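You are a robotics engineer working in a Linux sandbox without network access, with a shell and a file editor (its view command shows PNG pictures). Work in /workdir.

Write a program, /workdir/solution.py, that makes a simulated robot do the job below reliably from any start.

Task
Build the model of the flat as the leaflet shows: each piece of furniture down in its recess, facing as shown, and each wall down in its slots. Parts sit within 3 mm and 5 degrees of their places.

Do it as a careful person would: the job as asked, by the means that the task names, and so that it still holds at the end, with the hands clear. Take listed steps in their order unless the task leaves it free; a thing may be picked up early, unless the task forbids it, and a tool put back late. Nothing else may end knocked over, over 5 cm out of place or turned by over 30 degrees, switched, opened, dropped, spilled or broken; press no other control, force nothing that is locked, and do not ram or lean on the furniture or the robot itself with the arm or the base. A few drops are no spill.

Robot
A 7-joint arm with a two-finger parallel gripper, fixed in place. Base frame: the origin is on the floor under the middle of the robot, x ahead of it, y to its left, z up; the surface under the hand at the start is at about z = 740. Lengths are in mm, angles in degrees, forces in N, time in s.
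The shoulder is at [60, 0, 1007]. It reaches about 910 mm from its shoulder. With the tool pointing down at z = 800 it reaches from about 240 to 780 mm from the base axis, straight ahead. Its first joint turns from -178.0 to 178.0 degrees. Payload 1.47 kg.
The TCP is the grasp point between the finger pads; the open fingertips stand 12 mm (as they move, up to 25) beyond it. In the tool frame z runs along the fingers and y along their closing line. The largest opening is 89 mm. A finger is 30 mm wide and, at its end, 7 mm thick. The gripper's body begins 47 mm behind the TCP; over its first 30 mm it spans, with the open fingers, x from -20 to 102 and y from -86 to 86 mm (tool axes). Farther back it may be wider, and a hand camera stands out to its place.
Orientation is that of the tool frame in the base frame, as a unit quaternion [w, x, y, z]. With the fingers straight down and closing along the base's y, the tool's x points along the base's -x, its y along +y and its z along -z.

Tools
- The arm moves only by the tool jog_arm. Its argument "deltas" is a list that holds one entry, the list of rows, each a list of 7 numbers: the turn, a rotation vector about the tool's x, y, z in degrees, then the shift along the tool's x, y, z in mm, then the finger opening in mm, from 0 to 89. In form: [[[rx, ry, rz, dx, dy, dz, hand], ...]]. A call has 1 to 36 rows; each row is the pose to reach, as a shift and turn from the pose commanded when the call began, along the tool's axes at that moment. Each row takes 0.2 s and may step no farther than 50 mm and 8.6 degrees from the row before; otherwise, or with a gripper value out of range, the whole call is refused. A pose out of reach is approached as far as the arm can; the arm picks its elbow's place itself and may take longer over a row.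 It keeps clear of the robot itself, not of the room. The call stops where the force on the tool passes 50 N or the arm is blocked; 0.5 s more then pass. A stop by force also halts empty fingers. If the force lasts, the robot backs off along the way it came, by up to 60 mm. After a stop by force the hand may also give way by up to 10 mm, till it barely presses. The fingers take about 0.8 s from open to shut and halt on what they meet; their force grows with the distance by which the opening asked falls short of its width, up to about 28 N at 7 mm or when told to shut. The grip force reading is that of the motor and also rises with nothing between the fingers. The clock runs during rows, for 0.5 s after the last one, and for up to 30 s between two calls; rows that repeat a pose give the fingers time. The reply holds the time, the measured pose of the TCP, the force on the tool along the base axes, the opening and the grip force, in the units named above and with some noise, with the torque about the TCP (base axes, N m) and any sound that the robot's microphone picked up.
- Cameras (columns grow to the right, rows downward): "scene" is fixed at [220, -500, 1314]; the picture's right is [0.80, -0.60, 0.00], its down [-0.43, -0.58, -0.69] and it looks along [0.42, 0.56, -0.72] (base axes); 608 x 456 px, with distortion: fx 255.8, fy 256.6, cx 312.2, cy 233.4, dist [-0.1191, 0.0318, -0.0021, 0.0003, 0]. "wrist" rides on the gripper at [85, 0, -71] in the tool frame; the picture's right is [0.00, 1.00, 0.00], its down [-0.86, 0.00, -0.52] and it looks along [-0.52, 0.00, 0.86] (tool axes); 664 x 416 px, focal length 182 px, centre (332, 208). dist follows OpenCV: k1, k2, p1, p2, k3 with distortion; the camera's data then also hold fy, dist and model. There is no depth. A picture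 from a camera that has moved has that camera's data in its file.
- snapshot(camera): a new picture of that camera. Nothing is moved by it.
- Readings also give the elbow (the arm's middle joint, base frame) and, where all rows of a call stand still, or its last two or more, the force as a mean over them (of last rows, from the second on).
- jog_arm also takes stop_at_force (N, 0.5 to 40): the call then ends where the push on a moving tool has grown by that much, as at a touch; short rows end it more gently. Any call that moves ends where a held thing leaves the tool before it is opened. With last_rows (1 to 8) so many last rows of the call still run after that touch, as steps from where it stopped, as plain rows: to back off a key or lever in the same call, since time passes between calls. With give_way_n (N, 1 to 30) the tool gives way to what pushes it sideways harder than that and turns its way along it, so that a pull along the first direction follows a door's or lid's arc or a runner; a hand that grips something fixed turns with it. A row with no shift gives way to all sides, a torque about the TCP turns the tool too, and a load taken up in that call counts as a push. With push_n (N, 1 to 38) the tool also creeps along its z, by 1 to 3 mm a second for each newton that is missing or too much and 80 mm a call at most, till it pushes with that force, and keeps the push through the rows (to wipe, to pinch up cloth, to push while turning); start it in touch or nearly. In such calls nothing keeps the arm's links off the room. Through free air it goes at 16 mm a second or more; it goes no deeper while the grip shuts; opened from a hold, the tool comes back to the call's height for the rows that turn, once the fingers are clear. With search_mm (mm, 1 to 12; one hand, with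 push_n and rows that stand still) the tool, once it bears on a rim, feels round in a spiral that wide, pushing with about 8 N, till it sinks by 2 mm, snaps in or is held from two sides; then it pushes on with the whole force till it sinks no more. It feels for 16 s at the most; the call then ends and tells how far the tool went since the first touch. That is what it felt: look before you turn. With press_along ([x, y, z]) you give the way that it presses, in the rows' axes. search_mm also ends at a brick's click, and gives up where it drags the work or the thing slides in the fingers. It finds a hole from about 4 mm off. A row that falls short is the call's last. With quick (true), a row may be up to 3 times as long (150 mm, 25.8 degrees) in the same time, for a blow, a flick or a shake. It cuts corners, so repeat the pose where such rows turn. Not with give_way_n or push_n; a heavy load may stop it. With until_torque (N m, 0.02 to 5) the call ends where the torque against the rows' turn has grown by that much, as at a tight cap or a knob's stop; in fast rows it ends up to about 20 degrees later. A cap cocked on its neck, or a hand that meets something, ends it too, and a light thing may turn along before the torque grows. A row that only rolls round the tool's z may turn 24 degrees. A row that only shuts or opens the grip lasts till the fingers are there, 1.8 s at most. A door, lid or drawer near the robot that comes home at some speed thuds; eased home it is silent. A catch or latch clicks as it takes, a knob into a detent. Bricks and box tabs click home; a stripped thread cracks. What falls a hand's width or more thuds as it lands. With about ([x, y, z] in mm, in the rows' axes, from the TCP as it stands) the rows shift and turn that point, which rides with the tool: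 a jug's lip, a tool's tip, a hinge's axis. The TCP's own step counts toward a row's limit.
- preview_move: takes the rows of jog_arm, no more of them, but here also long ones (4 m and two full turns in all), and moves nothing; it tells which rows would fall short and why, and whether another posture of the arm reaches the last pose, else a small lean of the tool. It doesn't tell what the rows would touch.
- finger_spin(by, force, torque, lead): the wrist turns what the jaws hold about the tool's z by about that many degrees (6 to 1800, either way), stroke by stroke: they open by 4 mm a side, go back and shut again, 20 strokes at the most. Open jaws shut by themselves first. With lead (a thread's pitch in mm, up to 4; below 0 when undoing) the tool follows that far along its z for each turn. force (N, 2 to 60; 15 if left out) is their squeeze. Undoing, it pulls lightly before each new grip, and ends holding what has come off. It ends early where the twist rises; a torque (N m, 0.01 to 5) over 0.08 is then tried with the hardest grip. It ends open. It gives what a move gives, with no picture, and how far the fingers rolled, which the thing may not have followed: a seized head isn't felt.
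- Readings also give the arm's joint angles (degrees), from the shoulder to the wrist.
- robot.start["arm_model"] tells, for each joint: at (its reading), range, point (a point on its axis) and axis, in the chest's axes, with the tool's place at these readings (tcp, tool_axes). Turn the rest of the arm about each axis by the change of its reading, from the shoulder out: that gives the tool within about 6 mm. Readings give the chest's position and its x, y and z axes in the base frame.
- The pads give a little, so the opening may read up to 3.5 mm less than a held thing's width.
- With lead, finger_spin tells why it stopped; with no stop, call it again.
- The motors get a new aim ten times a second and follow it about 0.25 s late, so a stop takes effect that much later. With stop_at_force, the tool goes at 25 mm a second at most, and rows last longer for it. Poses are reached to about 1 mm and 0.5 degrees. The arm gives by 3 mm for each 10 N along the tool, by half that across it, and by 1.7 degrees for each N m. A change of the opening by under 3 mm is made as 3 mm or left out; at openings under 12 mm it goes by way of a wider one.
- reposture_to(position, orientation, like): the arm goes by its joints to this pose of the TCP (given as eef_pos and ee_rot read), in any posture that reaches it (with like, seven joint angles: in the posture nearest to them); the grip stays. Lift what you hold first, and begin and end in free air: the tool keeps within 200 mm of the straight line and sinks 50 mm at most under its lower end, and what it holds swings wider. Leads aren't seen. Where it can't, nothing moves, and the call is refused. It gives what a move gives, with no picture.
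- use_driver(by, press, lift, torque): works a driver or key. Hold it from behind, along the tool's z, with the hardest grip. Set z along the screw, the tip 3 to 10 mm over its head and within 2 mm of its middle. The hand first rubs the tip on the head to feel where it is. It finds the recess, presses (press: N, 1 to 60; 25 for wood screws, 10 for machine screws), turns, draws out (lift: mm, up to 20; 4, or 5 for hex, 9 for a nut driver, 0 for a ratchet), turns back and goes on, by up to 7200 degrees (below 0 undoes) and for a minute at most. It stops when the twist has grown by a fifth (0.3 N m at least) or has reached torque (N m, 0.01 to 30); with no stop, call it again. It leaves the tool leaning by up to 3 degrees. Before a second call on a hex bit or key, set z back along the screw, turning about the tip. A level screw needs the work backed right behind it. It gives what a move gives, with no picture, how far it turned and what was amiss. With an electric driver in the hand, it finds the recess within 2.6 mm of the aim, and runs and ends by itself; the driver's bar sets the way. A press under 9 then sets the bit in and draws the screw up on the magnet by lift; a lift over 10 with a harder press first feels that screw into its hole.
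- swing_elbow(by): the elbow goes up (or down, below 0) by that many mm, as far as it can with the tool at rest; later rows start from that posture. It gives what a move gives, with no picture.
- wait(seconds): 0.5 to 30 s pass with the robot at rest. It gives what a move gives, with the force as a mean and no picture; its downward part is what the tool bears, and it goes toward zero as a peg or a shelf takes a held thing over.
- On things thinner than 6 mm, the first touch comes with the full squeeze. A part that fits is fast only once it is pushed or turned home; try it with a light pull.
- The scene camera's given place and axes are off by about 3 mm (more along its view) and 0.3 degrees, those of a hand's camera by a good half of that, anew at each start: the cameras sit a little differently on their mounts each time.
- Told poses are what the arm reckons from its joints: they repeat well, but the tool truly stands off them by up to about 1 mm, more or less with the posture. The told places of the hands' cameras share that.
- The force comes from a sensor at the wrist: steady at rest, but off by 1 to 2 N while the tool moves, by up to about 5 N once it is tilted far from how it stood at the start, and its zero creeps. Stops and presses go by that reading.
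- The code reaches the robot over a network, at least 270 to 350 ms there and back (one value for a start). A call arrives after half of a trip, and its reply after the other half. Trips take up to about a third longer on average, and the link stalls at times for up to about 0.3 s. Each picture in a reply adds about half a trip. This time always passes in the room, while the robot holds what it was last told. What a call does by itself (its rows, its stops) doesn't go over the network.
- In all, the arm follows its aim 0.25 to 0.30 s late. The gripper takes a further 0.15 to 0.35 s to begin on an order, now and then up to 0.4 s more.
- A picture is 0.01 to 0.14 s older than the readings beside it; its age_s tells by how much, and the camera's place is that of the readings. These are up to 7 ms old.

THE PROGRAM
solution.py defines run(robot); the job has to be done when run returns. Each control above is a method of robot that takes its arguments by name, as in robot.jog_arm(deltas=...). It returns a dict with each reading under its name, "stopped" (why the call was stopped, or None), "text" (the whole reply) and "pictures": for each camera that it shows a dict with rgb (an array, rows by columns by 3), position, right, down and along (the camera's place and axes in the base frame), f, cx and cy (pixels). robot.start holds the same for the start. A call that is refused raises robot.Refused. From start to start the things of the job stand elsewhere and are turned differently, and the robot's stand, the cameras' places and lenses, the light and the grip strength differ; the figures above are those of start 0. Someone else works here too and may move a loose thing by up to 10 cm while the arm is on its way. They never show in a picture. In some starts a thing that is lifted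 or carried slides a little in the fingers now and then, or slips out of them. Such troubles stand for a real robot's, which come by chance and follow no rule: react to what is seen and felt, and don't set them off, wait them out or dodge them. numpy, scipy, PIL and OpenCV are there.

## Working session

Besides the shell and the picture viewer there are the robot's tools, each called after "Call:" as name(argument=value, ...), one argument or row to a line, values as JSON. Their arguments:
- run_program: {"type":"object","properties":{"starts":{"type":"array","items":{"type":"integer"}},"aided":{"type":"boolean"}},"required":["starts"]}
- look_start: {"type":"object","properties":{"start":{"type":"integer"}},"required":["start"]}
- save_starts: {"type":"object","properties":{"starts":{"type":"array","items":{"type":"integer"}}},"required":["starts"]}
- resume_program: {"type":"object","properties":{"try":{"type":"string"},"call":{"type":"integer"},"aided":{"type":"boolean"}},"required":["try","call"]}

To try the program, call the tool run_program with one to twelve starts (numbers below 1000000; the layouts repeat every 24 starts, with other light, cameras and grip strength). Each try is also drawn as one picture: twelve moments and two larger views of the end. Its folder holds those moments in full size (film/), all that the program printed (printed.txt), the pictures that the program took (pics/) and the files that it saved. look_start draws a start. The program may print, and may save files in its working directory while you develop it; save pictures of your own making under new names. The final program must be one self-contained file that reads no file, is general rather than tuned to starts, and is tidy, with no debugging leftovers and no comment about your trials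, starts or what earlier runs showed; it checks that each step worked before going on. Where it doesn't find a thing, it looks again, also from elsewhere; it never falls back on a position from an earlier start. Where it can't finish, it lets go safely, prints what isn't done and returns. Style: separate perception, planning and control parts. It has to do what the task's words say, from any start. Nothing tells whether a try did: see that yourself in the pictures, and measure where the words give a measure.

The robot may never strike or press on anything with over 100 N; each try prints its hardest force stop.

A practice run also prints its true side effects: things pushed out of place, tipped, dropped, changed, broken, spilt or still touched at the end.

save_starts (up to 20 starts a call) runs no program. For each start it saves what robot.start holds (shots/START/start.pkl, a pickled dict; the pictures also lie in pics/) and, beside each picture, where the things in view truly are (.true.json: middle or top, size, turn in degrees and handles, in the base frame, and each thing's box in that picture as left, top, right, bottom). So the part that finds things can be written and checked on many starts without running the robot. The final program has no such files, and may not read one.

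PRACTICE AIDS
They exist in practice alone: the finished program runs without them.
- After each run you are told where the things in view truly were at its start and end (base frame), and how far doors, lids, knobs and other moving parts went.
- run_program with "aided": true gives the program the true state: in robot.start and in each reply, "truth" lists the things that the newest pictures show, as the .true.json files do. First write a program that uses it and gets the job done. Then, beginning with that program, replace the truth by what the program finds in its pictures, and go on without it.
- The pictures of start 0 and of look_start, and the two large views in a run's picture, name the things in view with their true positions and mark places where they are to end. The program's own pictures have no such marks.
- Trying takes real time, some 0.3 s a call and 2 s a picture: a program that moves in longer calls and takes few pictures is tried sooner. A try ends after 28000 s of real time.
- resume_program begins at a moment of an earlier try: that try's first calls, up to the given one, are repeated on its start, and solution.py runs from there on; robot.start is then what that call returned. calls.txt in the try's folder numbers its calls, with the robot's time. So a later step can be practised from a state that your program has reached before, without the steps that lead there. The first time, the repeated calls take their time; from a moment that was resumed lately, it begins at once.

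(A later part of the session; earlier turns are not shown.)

```bash
cd /workdir && cat src/e_planning.py
```

```text
# ======================================================================================
# Planning: reach and routes
# ======================================================================================

SHOULDER = np.array([60.0, 0.0, 1007.0])
UPPER_ARM, FOREARM, HAND = np.array([52.5, 0, 293]), np.array([-77.5, 0, 342.5]), np.array([-76, 0, 247])


def tool_pose(position, bearing, tilt=0.0):
    """The hand pointing down with its camera toward `bearing`, then tilted so that the
    fingers point that way too."""
    return shift(*position) @ turn(z=bearing) @ turn(x=180) @ turn(y=tilt)


def tool_at(joints):
    a, b, c, d, e, f, g = joints
    return (shift(*SHOULDER) @ turn(z=a) @ turn(y=b) @ turn(z=c) @ shift(*UPPER_ARM) @ turn(y=d)
            @ shift(*FOREARM) @ turn(z=e) @ turn(y=f) @ shift(*HAND) @ turn(z=g + 180))


def posture(tool, spare=6.0):
    """The joint angles for this pose with the elbow up, or None where it is out of reach."""
    upper, fore = np.linalg.norm(UPPER_ARM), np.linalg.norm(FOREARM)
    along = tool[:3, 2]
    flange = tool[:3, 3] - HAND[2] * along - SHOULDER
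    forward = flange
    for _ in range(4):
        wrist = flange + HAND[0] * unit(forward - (forward @ along) * along)
        span, azimuth = np.linalg.norm(wrist), np.arctan2(wrist[1], wrist[0])
        at_shoulder, at_elbow = np.arccos(np.clip(
            [(upper ** 2 + span ** 2 - fore ** 2) / (2 * upper * span),
             (upper ** 2 + fore ** 2 - span ** 2) / (2 * upper * fore)], -1, 1))
        shoulder = np.arccos(wrist[2] / span) - at_shoulder - np.arcsin(UPPER_ARM[0] / upper)
        elbow = np.pi - at_elbow + np.arcsin(UPPER_ARM[0] / upper) - np.arcsin(FOREARM[0] / fore)
        forward = np.r_[np.sin(shoulder + elbow) * np.array([np.cos(azimuth), np.sin(azimuth)]),
                        np.cos(shoulder + elbow)]
    azimuth, shoulder, elbow = np.degrees([azimuth, shoulder, elbow])
    hand = (turn(y=-shoulder - elbow) @ turn(z=-azimuth) @ tool)[:3, :3]
    swivel, bend, roll = np.degrees([np.arctan2(hand[1, 2], hand[0, 2]), np.arccos(np.clip(hand[2, 2], -1, 1)),
                                     np.arctan2(hand[2, 1], -hand[2, 0])])
    if span > upper + fore - spare or np.hypot(*wrist[:2]) < 90 or elbow > 172 or bend < 12 or abs(swivel) > 110:
        return None
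    return np.array([azimuth, shoulder, 0.0, elbow, swivel, bend, wrap(roll + 180)])


def strain(joints):
    """A cost for postures near the arm's limits."""
    return max(0, abs(joints[6]) - 155) / 8 + max(0, 50 - joints[3]) / 15 + max(0, 25 - joints[5]) / 10


def line(start, goal, step=45.0, swing=8.0):
    """Poses from start to goal, straight and evenly spaced."""
    distance, angle = apart(start, goal)
    count = max(1, int(np.ceil(max(distance / step, angle / swing))))
    return [between(start, goal, (k + 1) / count) for k in range(count)]


def keeps_clear(poses, body, obstacles, margin):
    """Whether the body keeps the margin all the way, or near the ends what those allow."""
    first, last = (body.at(pose).gap(obstacles, margin) - 0.5 for pose in (poses[0], poses[-1]))
    for pose in poses[1:-1]:
        need = min(margin, *(gap + 0.2 * sum(apart(pose, end)) * (margin > 10)
                             for gap, end in [(first, poses[0]), (last, poses[-1])]))
        if body.at(pose).gap(obstacles, margin + 1) < need:
            return False
    return True


def slide_is_clear(start, goal, body, obstacles):
    poses = [start] + line(start, goal, 12, 4)
    return (keeps_clear(poses, body, obstacles, 6)
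            and all(posture(pose, 2) is not None for pose in poses[3::3]))


def swing_is_clear(first, last, body, obstacles):
    """The same for a move by the joints, from one posture to another."""
    count = int(np.abs(last - first) @ [3, 3, 2, 3, 2, 2, 1] / 10) + 3
    return keeps_clear([tool_at(joints) for joints in np.linspace(first, last, count)], body, obstacles, 22)


def perch(pose, height):
    """The pose lifted to a height, and drawn toward the arm as far as reach asks."""
    pose = raised(pose, max(0, height - pose[2, 3]))
    inward = unit((SHOULDER - pose[:3, 3]) * [1, 1, 0])
    for distance in range(0, 200, 20):
        drawn = shift(*(distance * inward)) @ pose
        if posture(drawn) is not None:
            return drawn
    return None


def route(start, joints, goal, body, obstacles):
    """Legs from start to goal, each (straight, pose); the others go by the joints."""
    distance, angle = apart(start, goal)
    if distance < 130 and angle < 25 and slide_is_clear(start, goal, body, obstacles):
        return [(True, goal)]
    low = min(start[2, 3], goal[2, 3])
    for via_hub, height in itertools.product((False, True), low + np.array([0, 40, 80, 120, 160, 210, 270])):
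        first, last = perch(start, height), perch(goal, height)
        if first is None or last is None:
            continue
        moved = [apart(a, b)[0] > 1 for a, b in [(start, first), (last, goal)]]
        stops = [posture(first) if moved[0] else joints, posture(last)]
        if via_hub:
            azimuth, roll = np.mean(stops, axis=0)[[0, 6]]
            stops.insert(1, np.array([azimuth, -22, 0, 125, 0, 77, roll]))
        if (all(swing_is_clear(a, b, body, obstacles) for a, b in zip(stops, stops[1:]))
                and slide_is_clear(start, first, body, obstacles) and slide_is_clear(last, goal, body, obstacles)):
            return ([(True, first)] * moved[0] + [(False, tool_at(stops[1]))] * via_hub + [(False, last)]
                    + [(True, goal)] * moved[1])
    return None


# ======================================================================================
# Planning: places to look from
# ======================================================================================

def lookouts(points, distance, scene, wish, joints, *without):
    """Hand poses from which the points are seen, the best first.

    `wish` gives a cost for the direction from their middle to the camera.
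    """
    point, options = points.mean(0), []
    for bearing, tilt, off, farther in itertools.product(
            range(0, 360, 15), range(-20, 51, 10), (19, 5), (1, 1.25, 1.6)):
        ahead = CAMERA[:3, 3] + distance * farther * turn(y=-off)[:3, 2]
        tool = tool_pose(point, bearing, tilt) @ shift(*-ahead)
        toward = unit(carry(tool, CAMERA[:3, 3]) - point)
        options.append((wish(toward) + 3 * (farther - 1) + abs(tilt) / 60 + (off < 19) / 4, tool))
    ranked = []
    for cost, tool in sorted(options, key=lambda option: option[0]):
        if len(ranked) > 150 or cost == np.inf:
            break
        angles = posture(tool, 10)
        if angles is not None:
            ranked.append((cost + strain(angles) + abs(angles[6] - joints[6]) / 400, tool))
    obstacles, screens, hand = scene.obstacles() + scene.unsure(), scene.screens(*without), hand_boxes(WIDEST)
    for _, tool in sorted(ranked, key=lambda option: option[0]):
        if (hand.at(tool).gap(obstacles, 30) > 22
                and not screens.hide(points, carry(tool, CAMERA[:3, 3])).any()):
            yield tool


def from_above(toward):
    return 4 * (1 - toward[2])


def from_side(direction, slant):
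    """The wish to look from this level direction, slanting by this much from the vertical."""
    best = np.sin(np.radians(slant)) * unit(direction) + np.cos(np.radians(slant)) * UP
    return lambda toward: 4 * np.linalg.norm(toward - best)


def either_side(direction, slant):
    near, far = from_side(direction, slant), from_side(-direction, slant)
    return lambda toward: min(near(toward), far(toward) + 0.5)


def squarely_from(direction):
    """The wish to see an upright face well, or not at all."""
    wish = from_side(direction, 50)
    return lambda toward: wish(toward) if toward @ direction > 0.42 else np.inf


# ======================================================================================
# Planning: grasps and goals
# ======================================================================================

@dataclass
class Move:
    """How to take a part and where to put it.

    `grip` is the tool's pose in the part's frame. A far part is taken with the hand askew, in
    the pose `approach`, and turns into the grip as the fingers shut. The hand comes from the
    direction `way`, which is straight up unless the part leans. The pads end up `width` apart,
    and need `span` to pass the part.
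    """
    part: Part
    grip: np.ndarray
    approach: np.ndarray
    way: np.ndarray
    width: float
    span: float
    cost: float
    opening: float = WIDEST
    goal: np.ndarray = None
    seat: np.ndarray = None

    @property
    def skew(self):
        return apart(self.grip, self.approach)[1]

    @property
    def rescues_wall(self):
        return self.part.is_wall and self.seat is None

    def hover(self, pose, opening):
        """The tool's pose over the part, from which it comes down."""
        tool = pose @ self.approach
        top = (carry(pose, self.part.shape.hull.corners()) @ self.way).max()
        return shift(*self.way * (top + 10 - (finger_boxes(opening).at(tool).corners() @ self.way).min())) @ tool


GRIP_LIMIT = 82.0
# A lean of the hand is a tilt about the closing line, a roll across it and a turn about the vertical.
UPRIGHT_LEANS = [(tilt, 0, 0) for tilt in (0, 10, -10, 20, -20)]
STEEP_LEANS = [(tilt, 0, 0) for tilt in (0, 15, -15, -25, 30, 40, 50, 65)]
FAR_LEANS = list(itertools.product((0, 20, 35, 50), (0, -8, 8, -15, 15), (0, -25, 25)))
WALL_LEANS = list(itertools.product((0, -20, 20, -45, 45), (0, -12, 12, -24, 24, -35, 35), [0]))


def grip_frames(part, pose, from_any_side):
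    """For each line along which the pads may close on the part and each side that the hand may
    come from: a frame with y along that line and z to that side, and the part's size in it."""
    up, shape = pose[2, :3], part.shape
    yaws = np.arange(0, 360, 30) + np.degrees(np.arctan2(up[1], up[0])) if part.is_round else range(0, 360, 90)
    sides = [way[2, :3] for way in FLAT_WAYS if way[2, :3] @ up > -0.5] if from_any_side else [up]
    for closing, up in itertools.product([turn(z=yaw)[:3, 0] for yaw in yaws] + [UP, -UP], sides):
        if abs(closing @ up) < 0.75:
            frame, along = np.eye(4), unit(np.cross(closing, up))
            frame[:3, :3] = np.c_[along, closing, np.cross(along, closing)]
            corners = shape.hull.corners() @ frame[:3, :3]
            low, high = corners.min(0), corners.max(0)
            size = high - low
            if part.is_round and closing[2] == 0:
                size[1] = shape.size[1]
            yield frame @ shift(*(low + high)[:2] / 2, low[2]), size


def squared(in_hand, part):
    """A part's pose in the hand, once the pads have set its faces square to themselves."""
    across = in_hand[1, :3]
    across = across * [1, 1, 0] if part.is_round and abs(across[2]) < 0.7 else np.eye(3)[np.abs(across).argmax()] * across
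    correction = turn(*np.degrees(np.cross(in_hand[:3, :3] @ unit(across), [0, 1, 0])))
    pivot = np.array([0, 0, 10.0])
    return shift(*pivot) @ correction @ shift(*-pivot) @ in_hand


PAD = np.array(list(itertools.product(spread(-15, 15, 3), [0], spread(-33, 0, 3))))


def pad_contact(shape, tip):
    """How pads with their tips at this pose meet the part: how far apart they are then, how far
    off its middle, on what area both bear, and round which point."""
    points, axis, solid = carry(tip, PAD), np.abs(tip[:3, 1]).argmax(), shape.spans[:len(shape.blocks)]
    under = np.delete((points[:, None] > solid[..., 0]) & (points[:, None] < solid[..., 1]), axis, 2).all(2)
    low, high = np.where(under, solid[:, axis, 0], 1e3).min(1), np.where(under, solid[:, axis, 1], -1e3).max(1)
    both = under.any(1) & (low < low.min() + 0.6) & (high > high.max() - 0.6)
    across = ((low.min() + high.max()) / 2 - shape.hull.centres[0, axis]) * np.sign(tip[axis, 1])
    return high.max() - low.min(), across, 9.0 * both.sum(), points[both].sum(0) / max(1, both.sum())


def grip_places(part, base, size, tilt, roll, sunk):
    """Where along a grip frame and how high the fingertips may be: `sunk` above the underside at least."""
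    length, width, tall = size
    lowest = sunk + 3 + np.abs(np.sin(np.radians([tilt, roll]))) @ [15, width / 2 + 16]
    heights = {max(lowest, tall - depth) for depth in ((30, 20) if part.is_wall else (45, 32, 18))}
    if sunk or roll and not part.is_wall:
        steps = [step for step in (12, 24, 40, 60, 80, 100) if step <= length / 2 - (30 if part.is_wall else 12)]
    else:
        steps = np.linspace(0, length / 2, 9)[1:]
    balance = carry(inverse(base), part.shape.weight_point)[0] if part.is_wall else 0
    return itertools.product([balance] + [side * step for step in steps for side in (-1, 1)], heights)


def grips(part, pose, leans, sunk):
    """The ways to take a part, the cheapest first. One that is to be `sunk` is taken at its widest."""
    shape, found = part.shape, []
    for (base, size), (tilt, roll, yaw) in itertools.product(grip_frames(part, pose, leans is WALL_LEANS), leans):
        way = (pose @ base)[:3, 2]
        for offset, height in grip_places(part, base, size, tilt, roll, sunk) if size[1] <= GRIP_LIMIT else []:
            tip = base @ tool_pose((offset, 0, height), 0, tilt)
            width, across, area, middle = pad_contact(shape, tip)
            span, grip = size[1] + 2 * abs(across), tip @ shift(0, across, -tip_reach(width))
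            if (area < (170 if sunk else 100) or span > GRIP_LIMIT or sunk and span > width + 1
                    or hand_boxes(width + 6).at(grip).gap(shape.blocks, 2) < 1.5):
                continue
            cost = (abs(tilt) / 12 + abs(roll) / 4 + abs(yaw) / 10 + 6 * (1 - way[2]) + 250 / area
                    + 2.5 * (width > size[0] + 1) + (span - width) / 6
                    + np.linalg.norm(((middle - shape.weight_point) @ base[:3, :3])[:2]) / 15)
            pads = base @ shift(*carry(inverse(base), middle))
            approach = pads @ turn(z=yaw) @ turn(x=roll) @ inverse(pads) @ grip
            found.append(Move(part, grip, approach, way, width, span, cost))
    return sorted(found, key=lambda move: move.cost)


def first_look(move, pose, height):
    """Where the hand looks at a part from before it comes down. A wall's end has to show."""
    tool = move.hover(pose, move.opening)
    if move.part.is_wall:
        tool, end = raised(tool, max(15, height - tool[2, 3])), move.part.shape.high[0]
        along = pose[:3, 0] * np.sign(pose[:3, 0] @ tool[:3, 0])
        camera = (carry(tool, CAMERA[:3, 3]) - pose[:3, 3]) @ along
        places = [shift(*along * way) @ tool for way in (max(0, end + 10 - camera), 30 - end - camera)]
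        tool = next((place for place in places if posture(place) is not None), tool)
    return perch(tool, height)


def approach_cost(start, tool, openings, obstacles, least):
    """The cost of coming straight from the start to this pose, and the best of the openings for it."""
    angles = posture(tool)
    if angles is None or posture(start) is None:
        return np.inf, None
    best, poses = (np.inf, None), [start] + line(start, tool, 20)
    for rank, opening in enumerate(openings):
        hand = hand_boxes(opening)
        gap = min(hand.at(pose).gap(obstacles, 8) for pose in poses)
        if gap >= least:
            best = min(best, (strain(angles) + 0.3 * rank + (8 - gap) / 4, opening))
        if gap >= 8:
            break
    return best


def plan_move(part, scene, goals, leans, sunk=0.0, without=()):
    """The cheapest way to take a loose part to one of the goals, each (cost, pose)."""
    pose, best = scene.loose[part], None
    things, floors = scene.parts(part, *without) + scene.stands().grown(4), scene.floors()
    room = min(4, part.shape.hull.at(pose).gap(things, 10) - 6)
    for move in grips(part, pose, leans, sunk):
        limit = np.inf if best is None else best.cost
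        if move.cost >= limit:
            break
        tool, closed = pose @ move.approach, hand_boxes(move.width)
        if posture(tool) is None or closed.at(tool).gap(floors, 3) < 2:
            continue
        openings = sorted({min(WIDEST, move.span + (0.4 if part.is_wall else 0.8) * move.skew + more) for more in (18, 12, 8)}, reverse=True)
        openings = [opening for opening in openings if hand_boxes(opening).at(tool).gap(floors, 3) > 1]
        if not openings or move.skew > 1 and not part.is_wall and (
                openings[-1] == WIDEST or part.shape.hull.at(tool @ inverse(move.grip)).gap(things, 5) < room):
            continue
        cost, opening = approach_cost(move.hover(pose, move.width), tool, openings, things + floors.grown([0, 0, -6]), 2)
        cost += 10 * (part.is_wall and posture(raised(tool, 115)) is None)
        cost += sum(5 * max(0, 1 - sum(apart(tool, mishap)) / 60) for mishap in scene.mishaps)
        for goal_cost, goal in goals:
            if move.cost + cost + goal_cost >= limit:
                break
            end = goal @ move.grip
            if end[2, 2] > (0.05 if part.is_wall else -0.4) or closed.at(end).gap(floors, 3) < 2:
                continue
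            last, _ = approach_cost(raised(end, 115 if part.is_wall else 45), end,
                                    [min(WIDEST, move.width + 7)], things, 1.5)
            if move.cost + cost + goal_cost + last < limit:
                limit = move.cost + cost + goal_cost + last
                best = replace(move, cost=limit, opening=opening, goal=goal)
    return best


def plan_install(part, scene, without=()):
    goals = [(0.0, scene.plate @ seat) for seat in part.seats()]
    move = plan_move(part, scene, goals, UPRIGHT_LEANS, part.depth, without)
    return move and replace(move, seat=inverse(scene.plate) @ move.goal)


def way_in(part, seat, scene):
    """How far to the side a part comes down to keep off its neighbours, and from what height."""
    others = scene.parts(part).at(inverse(scene.plate))
    body = part.shape.hull.at(raised(seat, part.depth + 3))
    side = min(itertools.product((0, -2, 2, -4, 4), repeat=2),
               key=lambda xy: 0.1 * np.hypot(*xy) - body.at(shift(*xy)).gap(others, 5))
    height = next(up for up in range(30, 300, 10) if body.at(shift(*side, up)).gap(others, 30) > 22)
    return np.array(side, float), height


def free_spots(things, scene, near, count=8):
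    """Places on the table with room round them, within easy reach and near a pose; each with a cost."""
    probe, spots = Boxes.spanning((-1, 1, -1, 1, 0, 150)), []
    x0, x1, y0, y1 = np.add(TABLE_AREA, [50, -50, 50, -50])
    for x, y in itertools.product(spread(x0, x1, 25), spread(y0, y1, 25)):
        spot = scene.table @ shift(x, y, TABLE_TOP)
        reach = np.hypot(*(spot[:3, 3] - SHOULDER)[:2])
        room = probe.at(spot).gap(things, 90) if 300 < reach < 710 else 0
        if room > 28:
            cost = apart(spot, near)[0] / 200 + max(0, reach - 560) / 40 + max(0, y0 + 50 - y) / 25
            spots.append((cost + (90 - room) / 15, cost, spot))
    chosen = []
    for _, cost, spot in sorted(spots, key=lambda option: option[0]):
        if len(chosen) < count and all(apart(spot, other)[0] > 60 for _, other in chosen):
            chosen.append((cost, spot))
    return chosen


def free_poses(part, scene, rests):
    """Poses on the table in which the part rests clear of everything, each with a cost."""
    things, poses = scene.screens(part), []
    for (cost, spot), yaw, rest in itertools.product(
            free_spots(things, scene, scene.loose[part]), range(0, 360, 30), rests):
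        pose = spot @ turn(z=yaw) @ rest
        room = part.shape.hull.at(pose).gap(things, 50)
        if room > 12 and carry(inverse(scene.table) @ pose, part.shape.hull.corners())[:, 1].min() > TABLE_AREA[2] + 15:
            poses.append((cost + (50 - room) / 12, pose))
    return sorted(poses, key=lambda option: option[0])


def turns_left(shape, pose):
    """How many quarter turns in the hand it takes to stand the shape upright."""
    axis = np.abs(pose[2, :3]).argmax()
    if axis == 2:
        return 0 if pose[2, 2] > 0 else 2
    return 1 if shape.size[1 - axis] <= GRIP_LIMIT else 2


def plan_set_aside(part, scene, without=()):
    """A move to a free place on the table. A part that has fallen over gets nearer to upright if it can."""
    turns = turns_left(part.shape, scene.loose[part])
    for wanted in sorted({max(0, turns - 1), turns}):
        rests = [resting(part.shape, way) for way in FLAT_WAYS if turns_left(part.shape, way) == wanted]
        if part.is_round:
            rests = [rest @ turn(z=yaw) for rest in rests for yaw in range(0, 360, 90)]
        goals = free_poses(part, scene, rests)
        for leans in (STEEP_LEANS, FAR_LEANS):
            move = plan_move(part, scene, goals, leans, without=without)
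            if move:
                return move
    return None


def plan_rack(part, scene):
    """A move that puts a fallen wall into a free row of the rack: upright, or else on its end."""
    taken = [scene.racked[other][1, 3] for other in scene.in_rack() if other is not part]
    rows = [y for _, y in RACK_ROWS if all(abs(y - other) > 10 for other in taken)]
    things = scene.parts(part) + LEAFLET_BULK.at(scene.leaflet)
    for ways in ([np.eye(4)], [turn(y=90), turn(y=-90)]):
        goals = [(abs(x) / 30, scene.rack @ shift(x, y) @ turn(z=yaw) @ resting(part.shape, way))
                 for x, y, yaw, way in itertools.product((0, -25, 25, -50, 50), rows, (0, 180), ways)]
        goals = [(cost, goal) for cost, goal in goals if part.shape.hull.at(goal).gap(things, 15) > 12]
        move = plan_move(part, scene, goals, WALL_LEANS)
        if move:
            return move
    return None


@dataclass
class Drag:
    """How a lying wall is drawn along under the fingertips: the tool's poses, from the one in
    which it touches, and the wall's pose at the end."""
    part: Part
    opening: float
    stops: list
    goal: np.ndarray = None

    def fingertips(self, stop):
        reach = self.opening / 2 + 3
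        return carry(self.stops[stop], [(x, y, tip_reach(self.opening)) for x in (-10, 10) for y in (-reach, reach)])


def presses(part, pose, obstacles):
    """The ways to set both fingertips on a lying wall, the best first."""
    found = []
    for opening, offset, yaw, tilt in itertools.product(
            (60, 24), (0, -25, 25, -50, 50, -75, 75), range(0, 360, 90), (0, 15, 30)):
        spot = carry(pose, [offset, part.shape.high[1] * np.sign(pose[2, 1]), 56])
        tool = tool_pose(spot, heading(pose) + yaw, tilt) @ shift(z=-tip_reach(opening))
        press = Drag(part, opening, [tool])
        tips = carry(inverse(pose), press.fingertips(0))
        if (part.shape.colour_at(tips * [1, 0, 1]) != "").all():
            cost, _ = approach_cost(raised(tool, 40), tool, [opening], obstacles, 3)
            found.append((cost + 100 / opening + abs(offset) / 25 + tilt / 10 + abs(tips[0, 1] - tips[1, 1]) / 3, press))
    return [press for cost, press in sorted(found, key=lambda option: option[0]) if cost < np.inf]


def overhangs(shape, flat, scene):
    """Poses in which a flat wall stands out over the table's near edge without tipping, the nearest first."""
    start, goals = inverse(scene.table) @ flat, []
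    for x, yaw in itertools.product(spread(TABLE_AREA[0] + 60, TABLE_AREA[1] - 60, 35), range(0, 360, 90)):
        pose = spun(shape, start, yaw - heading(start))
        middle, front = carry(pose, shape.weight_point), carry(pose, shape.hull.corners())[:, 1].min()
        goals.append(scene.table @ shift(x - middle[0], TABLE_AREA[2] - min(middle[1] - 24, front + 75)) @ pose)
    return sorted(goals, key=lambda goal: displacement(shape, flat, goal))


def drag_ways(part, flat, scene):
    """Ways for a lying wall from its flat pose to the table's edge, each a list of poses. The
    wall may slide off the rack or the plate, but can't climb them."""
    shape, things = part.shape, scene.parts(part) + LEAFLET_BULK.at(scene.leaflet)
    slabs = [RACK.blocks.at(scene.rack), PLATE.hull.at(scene.plate)]
    propped = displacement(shape, flat, scene.loose[part]) > 12
    body = Boxes.spanning((shape.low[0], shape.high[0], -40, 40, shape.low[2], shape.high[2]))

    def in_the_way(pose):
        return sum((slab for slab in slabs if not propped or body.at(pose).gap(slab, 1) > 0), things)

    def is_clear(start, goal):
        obstacles = in_the_way(start)
        return (body.at(goal).gap(obstacles, 6) > 5
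                and keeps_clear([start] + line(start, goal, 12, 4), body, obstacles, 5))

    def stays_on_table(pose):
        middle = carry(inverse(scene.table) @ pose, shape.weight_point)
        return middle[0] > TABLE_AREA[0] + 50 and middle[1] > TABLE_AREA[2] + 50

    if body.at(flat).gap(things, 1) < -5:
        return
    steps = sorted(itertools.product(range(-200, 201, 40), repeat=2), key=lambda step: np.hypot(*step))[1:]
    stops = [shift(*step) @ flat for step in np.array(steps) @ (turn(z=heading(flat)))[:2, :2].T]
    stops = [flat] + [stop for stop in stops if stays_on_table(stop) and is_clear(flat, stop)]
    for goal in overhangs(shape, flat, scene):
        stop = next((stop for stop in stops if is_clear(stop, goal)), None)
        if stop is not None:
            yield [flat, stop, goal]


def can_drag(drag, sinking, things, scene):
    """Whether the hand can follow, also where the wall sinks under it, and stays over the table."""
    path = drag.stops[:1] + line(*drag.stops[:2], 15, 5) + line(*drag.stops[1:], 15, 5)
    if carry(inverse(scene.table), drag.fingertips(-1))[:, 1].min() < TABLE_AREA[2] + 8:
        return False
    postures, hand = [posture(tool) for tool in path], hand_boxes(drag.opening)
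    return (all(angles is not None for angles in postures) and np.abs(np.diff(postures, axis=0)).max() < 30
            and all(hand.at(raised(tool, -sinking * min(1, k / 6))).gap(things, 3) > 2 for k, tool in enumerate(path)))


def plan_drag(part, scene):
    """A drag that brings a lying wall to where it can be taken by its faces."""
    pose, things = scene.loose[part], scene.parts(part) + LEAFLET_BULK.at(scene.leaflet) + ROBOT_BODY
    if abs(pose[2, 1]) < 0.8:
        return None
    flat, options = laid_flat(part.shape, pose, scene), presses(part, pose, things)
    sinking = carry(pose - flat, part.shape.weight_point)[2]

    def drag_along(way):
        drags = (replace(press, stops=[stop @ inverse(flat) @ press.stops[0] for stop in way], goal=way[-1])
                 for press in options)
        return next((drag for drag in drags if can_drag(drag, sinking, things, scene)), None)

    for drag in itertools.islice(filter(None, map(drag_along, drag_ways(part, flat, scene))), 10):
        move = plan_rack(part, replace(scene, loose={**scene.loose, part: drag.goal}))
        if move and move.cost < 18:
            return drag
    return None


def plan_tidying(strays, scene):
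    """A move that clears away the first of these parts that can be reached."""
    moves = (plan_rack(part, scene) or plan_drag(part, scene) if part.is_wall else plan_set_aside(part, scene)
             for part in strays)
    return next(filter(None, moves), None)


def plan_next(part, scene, ready):
    """The next move toward seating a part: to its seat if it is `ready`, else to a better place,
    else a move that takes a neighbour out of the way."""
    def own_move(without=()):
        move = plan_install(part, scene, without) if ready else None
        return move or (None if part.is_wall else plan_set_aside(part, scene, without))

    move = own_move()
    neighbours = sorted((other for other in scene.loose if other is not part and not other.is_wall),
                        key=lambda other: apart(scene.loose[other], scene.loose[part])[0])
    for count in range(1, min(4, len(neighbours)) + 1):
        if move is None and own_move(neighbours[:count]):
            move = plan_tidying(neighbours[count - 1::-1], scene)
    return move
```

```bash
cd /workdir && cat src/f_control.py && sed -n 1,330p src/g_job.py
```

```text
# ======================================================================================
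# Control
# ======================================================================================

class Trouble(Exception):
    """A step didn't work."""


class Arm:
    """The arm's controls, in terms of poses in the base frame."""

    def __init__(self, robot):
        self.robot = robot
        self.mount, self.offsets, self.settled = np.eye(4), [], True
        self._note(robot.start)
        self.aim, self.ask = self.pose, self.opening

    def _note(self, reply):
        w, x, y, z = reply["ee_rot"]
        self.pose = shift(*reply["eef_pos"])
        self.pose[:3, :3] = Rotation.from_quat([x, y, z, w]).as_matrix()
        self.opening, self.joints = reply["opening"], np.array(reply["joint angles"], float)
        self.force = np.array(reply.get("mean force", reply["force"]), float)
        self.stopped, self.text = reply["stopped"], reply["text"]
        log("    stop:", self.stopped[:110], self.force) if self.stopped else None
        if self.stopped and "left the tool" in self.stopped:
            self.aim = self.pose
            raise Trouble("the part slipped out of the fingers")

    def _aim_after_stop(self, path):
        """A touch leaves the aim on the path, as far along as the tool got."""
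        if "row's line" not in self.text:
            return self.pose
        fine = [pose for a, b in zip(path, path[1:]) for pose in [a] + line(a, b, 0.1, 0.1)]
        return min(fine, key=lambda pose: np.linalg.norm((pose - self.pose)[:3, 3]))

    def follow(self, poses, per_call=18, **guards):
        """Runs through closely spaced poses. Tells whether it got to the last one."""
        self.settled = True
        for first in range(0, len(poses), per_call):
            path = poses[first:first + per_call]
            rows = [[*map(float, untwist(inverse(self.aim) @ pose)), float(self.ask)] for pose in path]
            self._note(self.robot.jog_arm(deltas=[rows], **guards))
            if self.stopped:
                self.aim = self._aim_after_stop([self.aim] + path)
                return False
            self.aim = path[-1]
        return True

    def go(self, goal, step=30.0, **guards):
        return self.follow(line(self.aim, goal, step, 6.0) + [goal], **guards)

    def lower(self, goal, step=5.0, force=4):
        """Goes gently, and stops at a touch."""
        return self.go(goal, step, stop_at_force=force)

    def wipe(self, stops, push):
        """Goes slowly from stop to stop, pressing along the fingers, and ends at the height that it finds."""
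        legs = list(zip(stops, stops[1:]))
        length, angle = np.sum([apart(*leg) for leg in legs], axis=0)
        pace = max(1, (length / 6 + angle / 2) / 28)
        path = stops[:1] * 3 + [pose for leg in legs for pose in line(*leg, 6 * pace, min(8, 2 * pace))] + stops[-1:] * 2
        done = self.follow([self.aim @ inverse(stops[0]) @ pose for pose in path], 36, push_n=push)
        self.aim = self.pose
        return done

    def rest(self, rows=2):
        return self.follow([self.aim] * rows)

    def set_opening(self, opening):
        opening = float(np.clip(opening, 0, WIDEST))
        if opening != self.ask or abs(opening - self.opening) > 3:
            self.ask = opening
            self.rest(3)

    def reposture(self, goal):
        """Goes to the pose by the joints, elbow up."""
        x, y, z, w = map(float, Rotation.from_matrix(goal[:3, :3]).as_quat())
        self.settled = False
        try:
            self._note(self.robot.reposture_to(
                position=[float(v) for v in goal[:3, 3]], orientation=[w, x, y, z],
                like=[float(angle) for angle in posture(goal, -50)]))
        except self.robot.Refused:
            return self._swing(goal)
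        self.aim = self.pose if self.stopped else goal
        return not self.stopped

    def _swing(self, goal):
        """Takes the way that the joints would take, in short straight steps."""
        log("  swing by rows")
        stops = [self.aim, *map(tool_at, np.linspace(self.joints, posture(goal, -50), 12)[1:-1]), goal]
        return self.follow([pose for a, b in zip(stops, stops[1:]) for pose in line(a, b, 30, 6)] + [goal])

    def look(self, camera="wrist"):
        if not self.settled:
            self.rest(1)
        picture = self.robot.snapshot(camera=camera)["pictures"][camera]
        if camera == "scene":
            return View(picture)
        return self._wrist_view(picture)

    def _wrist_view(self, picture):
        """The camera's told place is tied to the hand's, so that both tell of the same room."""
        self.offsets.append(np.array(picture["position"]) - carry(self.pose, CAMERA[:3, 3]))
        view = View(dict(picture, position=picture["position"] - np.median(self.offsets, axis=0)))
        view.put_on_hand(self.opening, self.mount)
        return view


# ======================================================================================
# The job: getting about and looking
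# ======================================================================================

SURFACE_HEIGHT = 740.0
SURVEY_SPOTS = [(-330, 0), (90, 200), (290, 130), (480, 130), (480, -100), (290, -100), (100, -150)]
FURTHER_SPOTS = [(400, 330), (-500, -100), (-500, 150), (-330, 300), (-100, -170), (-80, 190), (560, 20), (380, 20)]


class Scout:
    """Moves the hand about the table and keeps the scene up to date."""

    def __init__(self, arm):
        self.arm, self.scene, self.tone, self.hold = arm, None, None, None
        self.faced, self.fallen, self.searches = set(), set(), Counter()

    def load(self):
        """What the hand carries, in the tool's frame."""
        return Boxes() if self.hold is None else self.hold.part.shape.blocks.at(self.hold.pose)

    def travel(self, goal, more=Boxes()):
        """Tells whether there was a way to the goal. An arm with its elbow out swings in another
        way than foreseen, so its way is planned anew once it has risen."""
        arm = self.arm
        legs = route(arm.aim, arm.joints, goal, hand_boxes(arm.opening) + self.load(), self.scene.obstacles() + more)
        for k, (straight, pose) in enumerate(legs or []):
            if not (arm.go(pose) if straight else arm.reposture(pose)):
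                raise Trouble(f"the arm stopped on its way: {arm.stopped}")
            if straight and k < len(legs) - 1 and abs(arm.joints[2]) > 20 and self.travel(goal, more):
                break
        return legs is not None

    def look(self):
        view = self.arm.look()
        self.tone = balance(view, self.tone)
        return view

    def look_at(self, points, distance, wish, *without):
        """A view of the points, or None where there is no place to look from."""
        unsure = self.scene.unsure()
        for tool in itertools.islice(lookouts(points, distance, self.scene, wish, self.arm.joints, *without), 8):
            if self.travel(tool, unsure):
                return self.look()
        return None

    def look_down_on(self, spots, distance=290):
        """Views of these places on the table, or of what stands there."""
        views = [self.look_at(carry(self.scene.table, [[x, y, 0]]), distance, from_above)
                 or self.look_at(carry(self.scene.table, [[x, y, 95]]), distance - 70, from_above) for x, y in spots]
        return [view for view in views if view is not None]

    def look_round(self, point, part):
        """Near views of a part about this point, from three sides."""
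        wishes = [from_side((self.scene.table @ turn(z=yaw))[:3, 0], 35) for yaw in (30, 150, 270)]
        views = [self.look_at(point[None], 260 if part.is_wall else 170, wish, part) for wish in wishes]
        return [view for view in views if view is not None]

    def find_the_plate(self):
        height = SURFACE_HEIGHT - TABLE_TOP
        for camera, swing in [("scene", 0), ("wrist", 0), ("scene", 50), ("wrist", -50), ("wrist", -50)]:
            if swing:
                self.arm.reposture(turn(z=swing) @ self.arm.aim)
            view = self.arm.look(camera)
            match, plate = find_plate(view, height)
            if match > 0.65:
                self.tone = table_tone(view, plate)
                balance(view, self.tone)
                self.scene = Scene(plate, plate, find_leaflet([view], plate))
                return
        raise Trouble("the plate isn't to be seen")

    def feel_the_plate(self):
        """The height of the plate's top, from a touch with the shut fingers."""
        spot = carry(self.scene.plate, [-30, 0, tip_reach(0)])
        tool = tool_pose(spot, np.degrees(np.arctan2(spot[1], spot[0])))
        self.arm.set_opening(0)
        height = None
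        if self.travel(raised(tool, 70)):
            if self.arm.lower(raised(tool, 12)) and not self.arm.lower(raised(tool, -12), 1.5, 3):
                height = self.arm.pose[2, 3] - tip_reach(0)
            self.arm.go(raised(tool, 70))
        self.arm.set_opening(WIDEST)
        return height

    def calibrate(self):
        """Looks at the plate from all round, for its pose and for the camera's on the hand."""
        scene, views = self.scene, []
        for yaw, slant, distance in [(180, 25, 270), (250, 30, 230), (290, 10, 280), (0, 25, 260), (90, 10, 230)]:
            wish = from_side((scene.plate @ turn(z=yaw))[:3, 0], slant)
            views.append(self.look_at(scene.plate[None, :3, 3], distance, wish))
        views = [view for view in views if view is not None]
        self.tone = np.median([table_tone(view, scene.plate) for view in views], axis=0)
        for view in views:
            self.tone = balance(view, self.tone)
        _, rough = max((find_plate(view, scene.plate[2, 3]) for view in views[::2]), key=lambda found: found[0])
        scene.plate = fit_pose(PLATE, rough, views, [0.01, 0.01, 3, 8, 8, 0.01], windows=(8, 6, 4, 2)).pose
        scene.leaflet = find_leaflet(views, scene.plate)
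        fits = [(view, fit_pose(PLATE, scene.plate, [view], [1, 1, 1, 5, 5, 5])) for view in views]
        fits = [(view, fit) for view, fit in fits if fit.count > 200 and fit.share > 0.7]
        if len(fits) < 2:
            raise Trouble("the plate doesn't look as the leaflet shows")
        height = self.feel_the_plate()
        self.arm.mount, scene.plate = calibrate_mount(
            [view for view, _ in fits], [inverse(view.pose) @ fit.pose for view, fit in fits], height)
        log("mount", untwist(self.arm.mount), len(fits), "felt", height, "plate", untwist(scene.plate)[2:], "leaflet", untwist(inverse(scene.plate) @ scene.leaflet)[2:5])
        scene.table = scene.plate
        for view in views:
            view.pose = view.told @ self.arm.mount
        scene.flooring = see_flooring(views, scene.plate)
        return views

    def survey(self):
        self.find_the_plate()
        scene, views = self.scene, self.calibrate()
        for spots in (SURVEY_SPOTS, FURTHER_SPOTS):
            if len(scene.loose) < len(PARTS):
                views += self.look_down_on(spots)
                if scene.rack is None:
                    self.note_the_rack(views)
                spot(FURNITURE, views, scene, WHOLE_TABLE)
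        scene.surveyed = True
        log("missing", [p.name for p in PARTS if p not in scene.loose])

    def check_the_plate(self):
        x, y, _ = carry(inverse(self.scene.table), self.scene.plate[:3, 3])
        views = self.look_down_on([(x - 80, y), (x + 80, y)], 310)
        if views:
            self.scene.plate = find_moved_plate(views, self.scene)

    def note_the_rack(self, views):
        """Finds the rack, and which wall stands where in it."""
        scene = self.scene
        sighting = find_rack(views, scene, WHOLE_TABLE, RACK_ROWS)
        if sighting is None or sighting.score < 0.55:
            return
        scene.rack = sighting.pose
        sides = [self.look_at(carry(scene.rack, [[0, 30 * side, 100]]), 220, from_side(side * scene.rack[:3, 1], 25))
                 for side in (1, -1)]
        scene.racked = sort_walls(WALLS, scene.rack, RACK_ROWS, views + [view for view in sides if view])
        for part, place in scene.racked.items():
            scene.note(part, scene.rack @ place)
        log("walls", [(p.name[:5], *np.round(untwist(scene.racked[p])[[2, 4]]).tolist()) for p in WALLS])

    def find_the_rack_again(self, views, area):
        scene = self.scene
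        rows = [(part.shape.size[0], scene.racked[part][1, 3]) for part in scene.in_rack()]
        sighting = find_rack(views, scene, area, rows) if rows else None
        if sighting is None or sighting.score < 0.6:
            return
        there, here = (examine_rack(pose, rows, views, scene).score for pose in (sighting.pose, scene.rack))
        if there > here + 0.1:
            rack = sighting.pose
            if rack[:3, 0] @ scene.rack[:3, 0] < 0:
                rack = rack @ shift(y=2 * np.mean(rows, axis=0)[1]) @ turn(z=180)
            for part in scene.in_rack():
                (scene.note if part in scene.loose else scene.lose)(part, rack @ scene.racked[part])
            scene.rack = rack

    def find_in_rack(self, part, views):
        """Tells whether a wall stands in its row of the rack."""
        scene = self.scene
        if part not in scene.racked:
            return False
        sighting = examine_row(part.shape, scene.rack @ scene.racked[part], views, scene.screens(part))
        log("  in rack", untwist(inverse(scene.rack @ scene.racked[part]) @ sighting.pose), sighting.edges, sighting.colours)
        if sighting.edges > 0.55 and sighting.colours > 0.7:
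            scene.note(part, sighting.pose)
        return part in scene.loose

    def find_fallen(self, part, views, area):
        """Looks for a part that may lie anyhow, and makes sure of it from nearby."""
        scene, last_pose = self.scene, self.scene.lost.get(part, self.scene.plate)
        for point in Evidence(part, views, scene).places(area, 2):
            if not part.is_wall:
                scene.lose(part, shift(*point) @ shift(*-part.shape.hull.centres[0]))
            near = sorted(views, key=lambda view: np.linalg.norm(view.eye - point))[:2]
            near += self.look_round(point + (40 if part.is_wall else 10) * UP, part)
            sighting = spot_fallen(part, point, last_pose, near, scene)
            if sighting is not None:
                scene.note(part, sighting.pose)
                for other in [] if part.is_wall else scene.seated_near(part, 20):
                    self.confirm(other, near)
                return

    def seek(self, part):
        """Looks for a part: round where it was last seen, then all over the table."""
        scene, views = self.scene, []
        x, y, _ = carry(inverse(scene.table), scene.lost.get(part, scene.plate)[:3, 3])
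        self.faced.discard(part)
        self.searches[part] += 1
        for spots, area in [([(x - 50, y + 30), (x + 50, y - 50)], (x - 220, x + 220, y - 220, y + 220)),
                            ([(0, 0)] + SURVEY_SPOTS, WHOLE_TABLE), (FURTHER_SPOTS, WHOLE_TABLE)]:
            views += self.look_down_on(spots, 250)
            if not views:
                continue
            if part.is_wall and scene.rack is None:
                self.note_the_rack(views)
            elif part.is_wall and not self.find_in_rack(part, views):
                self.find_the_rack_again(views, area)
                self.find_in_rack(part, views)
            elif not part.is_wall and part not in self.fallen:
                spot([part], views, scene, area)
            if part not in scene.loose and (part in self.fallen or area is WHOLE_TABLE):
                self.fallen.add(part)
                self.find_fallen(part, views, area)
            if part in scene.loose:
                log("  found again", part.name, untwist(scene.loose[part]))
                del self.searches[part]
                return
        raise Trouble(f"the {part.name} isn't to be found")

    def sight(self, part, views):
        """Fits a loose part to fresh views, of which the last has to show it."""
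        scene = self.scene
        pose, screens = scene.loose[part], scene.screens(part)
        if part.is_wall:
            sighting = examine(part.shape, pose, views, screens, STANDING, (10, 6, 4, 2, 1.5))
        elif scene.on_table(part, pose):
            sighting = examine(part.shape, pose, views[-1:], screens)
        else:
            sighting = examine(part.shape, pose, views, screens, NEARLY)
        log("  sight", untwist(inverse(scene.loose[part]) @ sighting.pose), sighting.edges, sighting.colours)
        if sighting.merit < 0.3 and sighting.edges < 0.7:
            scene.lose(part, pose)
            raise Trouble(f"the {part.name} isn't where it was")
        if len(views) > 1 and not (part.is_wall or part.handles or len(part.turns) > 1):
            same, other = (examine(part.shape, spun(part.shape, sighting.pose, yaw), views, screens) for yaw in (0, 180))
            log("  ways", same.score, other.score)
            sighting = other if other.score > same.score + 0.03 else sighting
        moved = displacement(part.shape, scene.loose[part], sighting.pose)
        scene.note(part, sighting.pose)
        if moved > 10:
            raise Trouble(f"the {part.name} isn't quite where it was")

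    def check_surroundings(self, view):
        scene = self.scene
        gone = [part for part in FURNITURE if part in scene.loose and has_gone(part, scene, view)]
        for part in gone:
            scene.lose(part, scene.loose[part])
        if gone:
            raise Trouble(f"the {gone[0].name} has been moved")

    def confirm(self, part, views):
        """Whether the views show a part still seated. If not, the scene is put right."""
        scene = self.scene
        seat = scene.plate @ scene.seated[part]
        sighting, down = examine_seat(part, seat, views, scene)
        if sighting.pixels <= 200 or down and sighting.edges > 0.55:
            return True
        views = views[-3:] + self.look_round(carry(seat, part.shape.size[2] * UP), part)
        sighting, down = examine_seat(part, seat, views, scene)
        if sighting.edges < 0.6:
            fallen = spot_fallen(part, carry(seat, part.shape.hull.centres[0]), seat, views, scene)
            if fallen and fallen.edges > sighting.edges + 0.12 and displacement(part.shape, fallen.pose, seat) > 8:
                sighting, down = fallen, False
        if not down:
            (scene.note if sighting.merit > 0.45 else scene.lose)(part, sighting.pose)
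            self.fallen.add(part)
        return down

    def check_facing(self, part):
        """Tells the front of a plain cabinet, and which end is up, by its handles."""
        scene, (end, front, top), height = self.scene, part.shape.high, part.handles[0][1]
        plain = []
        for side in (-1, 1):
            pose = scene.loose[part]
            face = carry(pose, [[x, side * (front + 1), z] for x in (-end, end) for z in (height - 28, height + 8)])
            view = self.look_at(face, 170, squarely_from(side * pose[:3, 1]), part)
            if view is None:
                continue
            self.sight(part, [view])
            shown = handles_show(part, scene.loose[part], view, scene.screens(part))
            log("  handles", side, shown)
            if shown is not None and shown[0] > 5:
                over = abs(shown[1] - (top - height)) < abs(shown[1] - height) and part in self.fallen
                pose = spun(part.shape, scene.loose[part], 180 * (side > 0))
                scene.note(part, pose @ shift(z=top) @ turn(y=180) if over else pose)
                self.faced.add(part)
                return
            if shown is not None and shown[0] < 3.5:
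                plain.append(side)
        if len(plain) == 1 and part not in self.fallen:
            scene.note(part, spun(part.shape, scene.loose[part], 180 * (plain[0] < 0)))
            self.faced.add(part)


# ======================================================================================
# The job: handling the parts
# ======================================================================================

ATTEMPTS, SEARCHES = 16, 3
HOVER = 8.0
NUDGES = [(0, 0), (0, 0), (1.5, 0), (-1.5, 0), (0, 1.2), (0, -1.2), (3, 0), (-3, 0)]


class Builder(Scout):
    """Takes the parts one by one and seats them."""

    def __init__(self, arm):
        super().__init__(arm)
        self.move, self.origin, self.setbacks, self.give_ups = None, None, 0, Counter()

    def come_over(self, move):
        """Brings the open fingers over the part, looking at it on the way. Gives the views."""
        arm, scene, part = self.arm, self.scene, move.part
        high = first_look(move, scene.loose[part], scene.plate[2, 3] + 125)
        if high is None or not self.travel(high, scene.unsure()):
            self.blame(move, f"there is no way to the {part.name}")
        views = [self.look()]
        self.check_surroundings(views[0])
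        self.sight(part, views)
        arm.ask = move.opening
        hover = move.hover(scene.loose[part], move.opening)
        if not (self.travel(hover) if part.is_wall else arm.lower(hover)):
            self.blame(move, f"the hand met something over the {part.name}")
        arm.set_opening(move.opening)
        views.append(self.look())
        self.check_surroundings(views[1])
        self.sight(part, views)
        return views

    def reach_for(self, move):
        """Brings the open fingers round the part. Gives the views from the way there."""
        arm, scene, part, views = self.arm, self.scene, move.part, []
        if move.rescues_wall:
            arm.set_opening(move.opening)
            if not self.travel(move.hover(scene.loose[part], move.opening)):
                self.blame(move, f"there is no way to the {part.name}")
```

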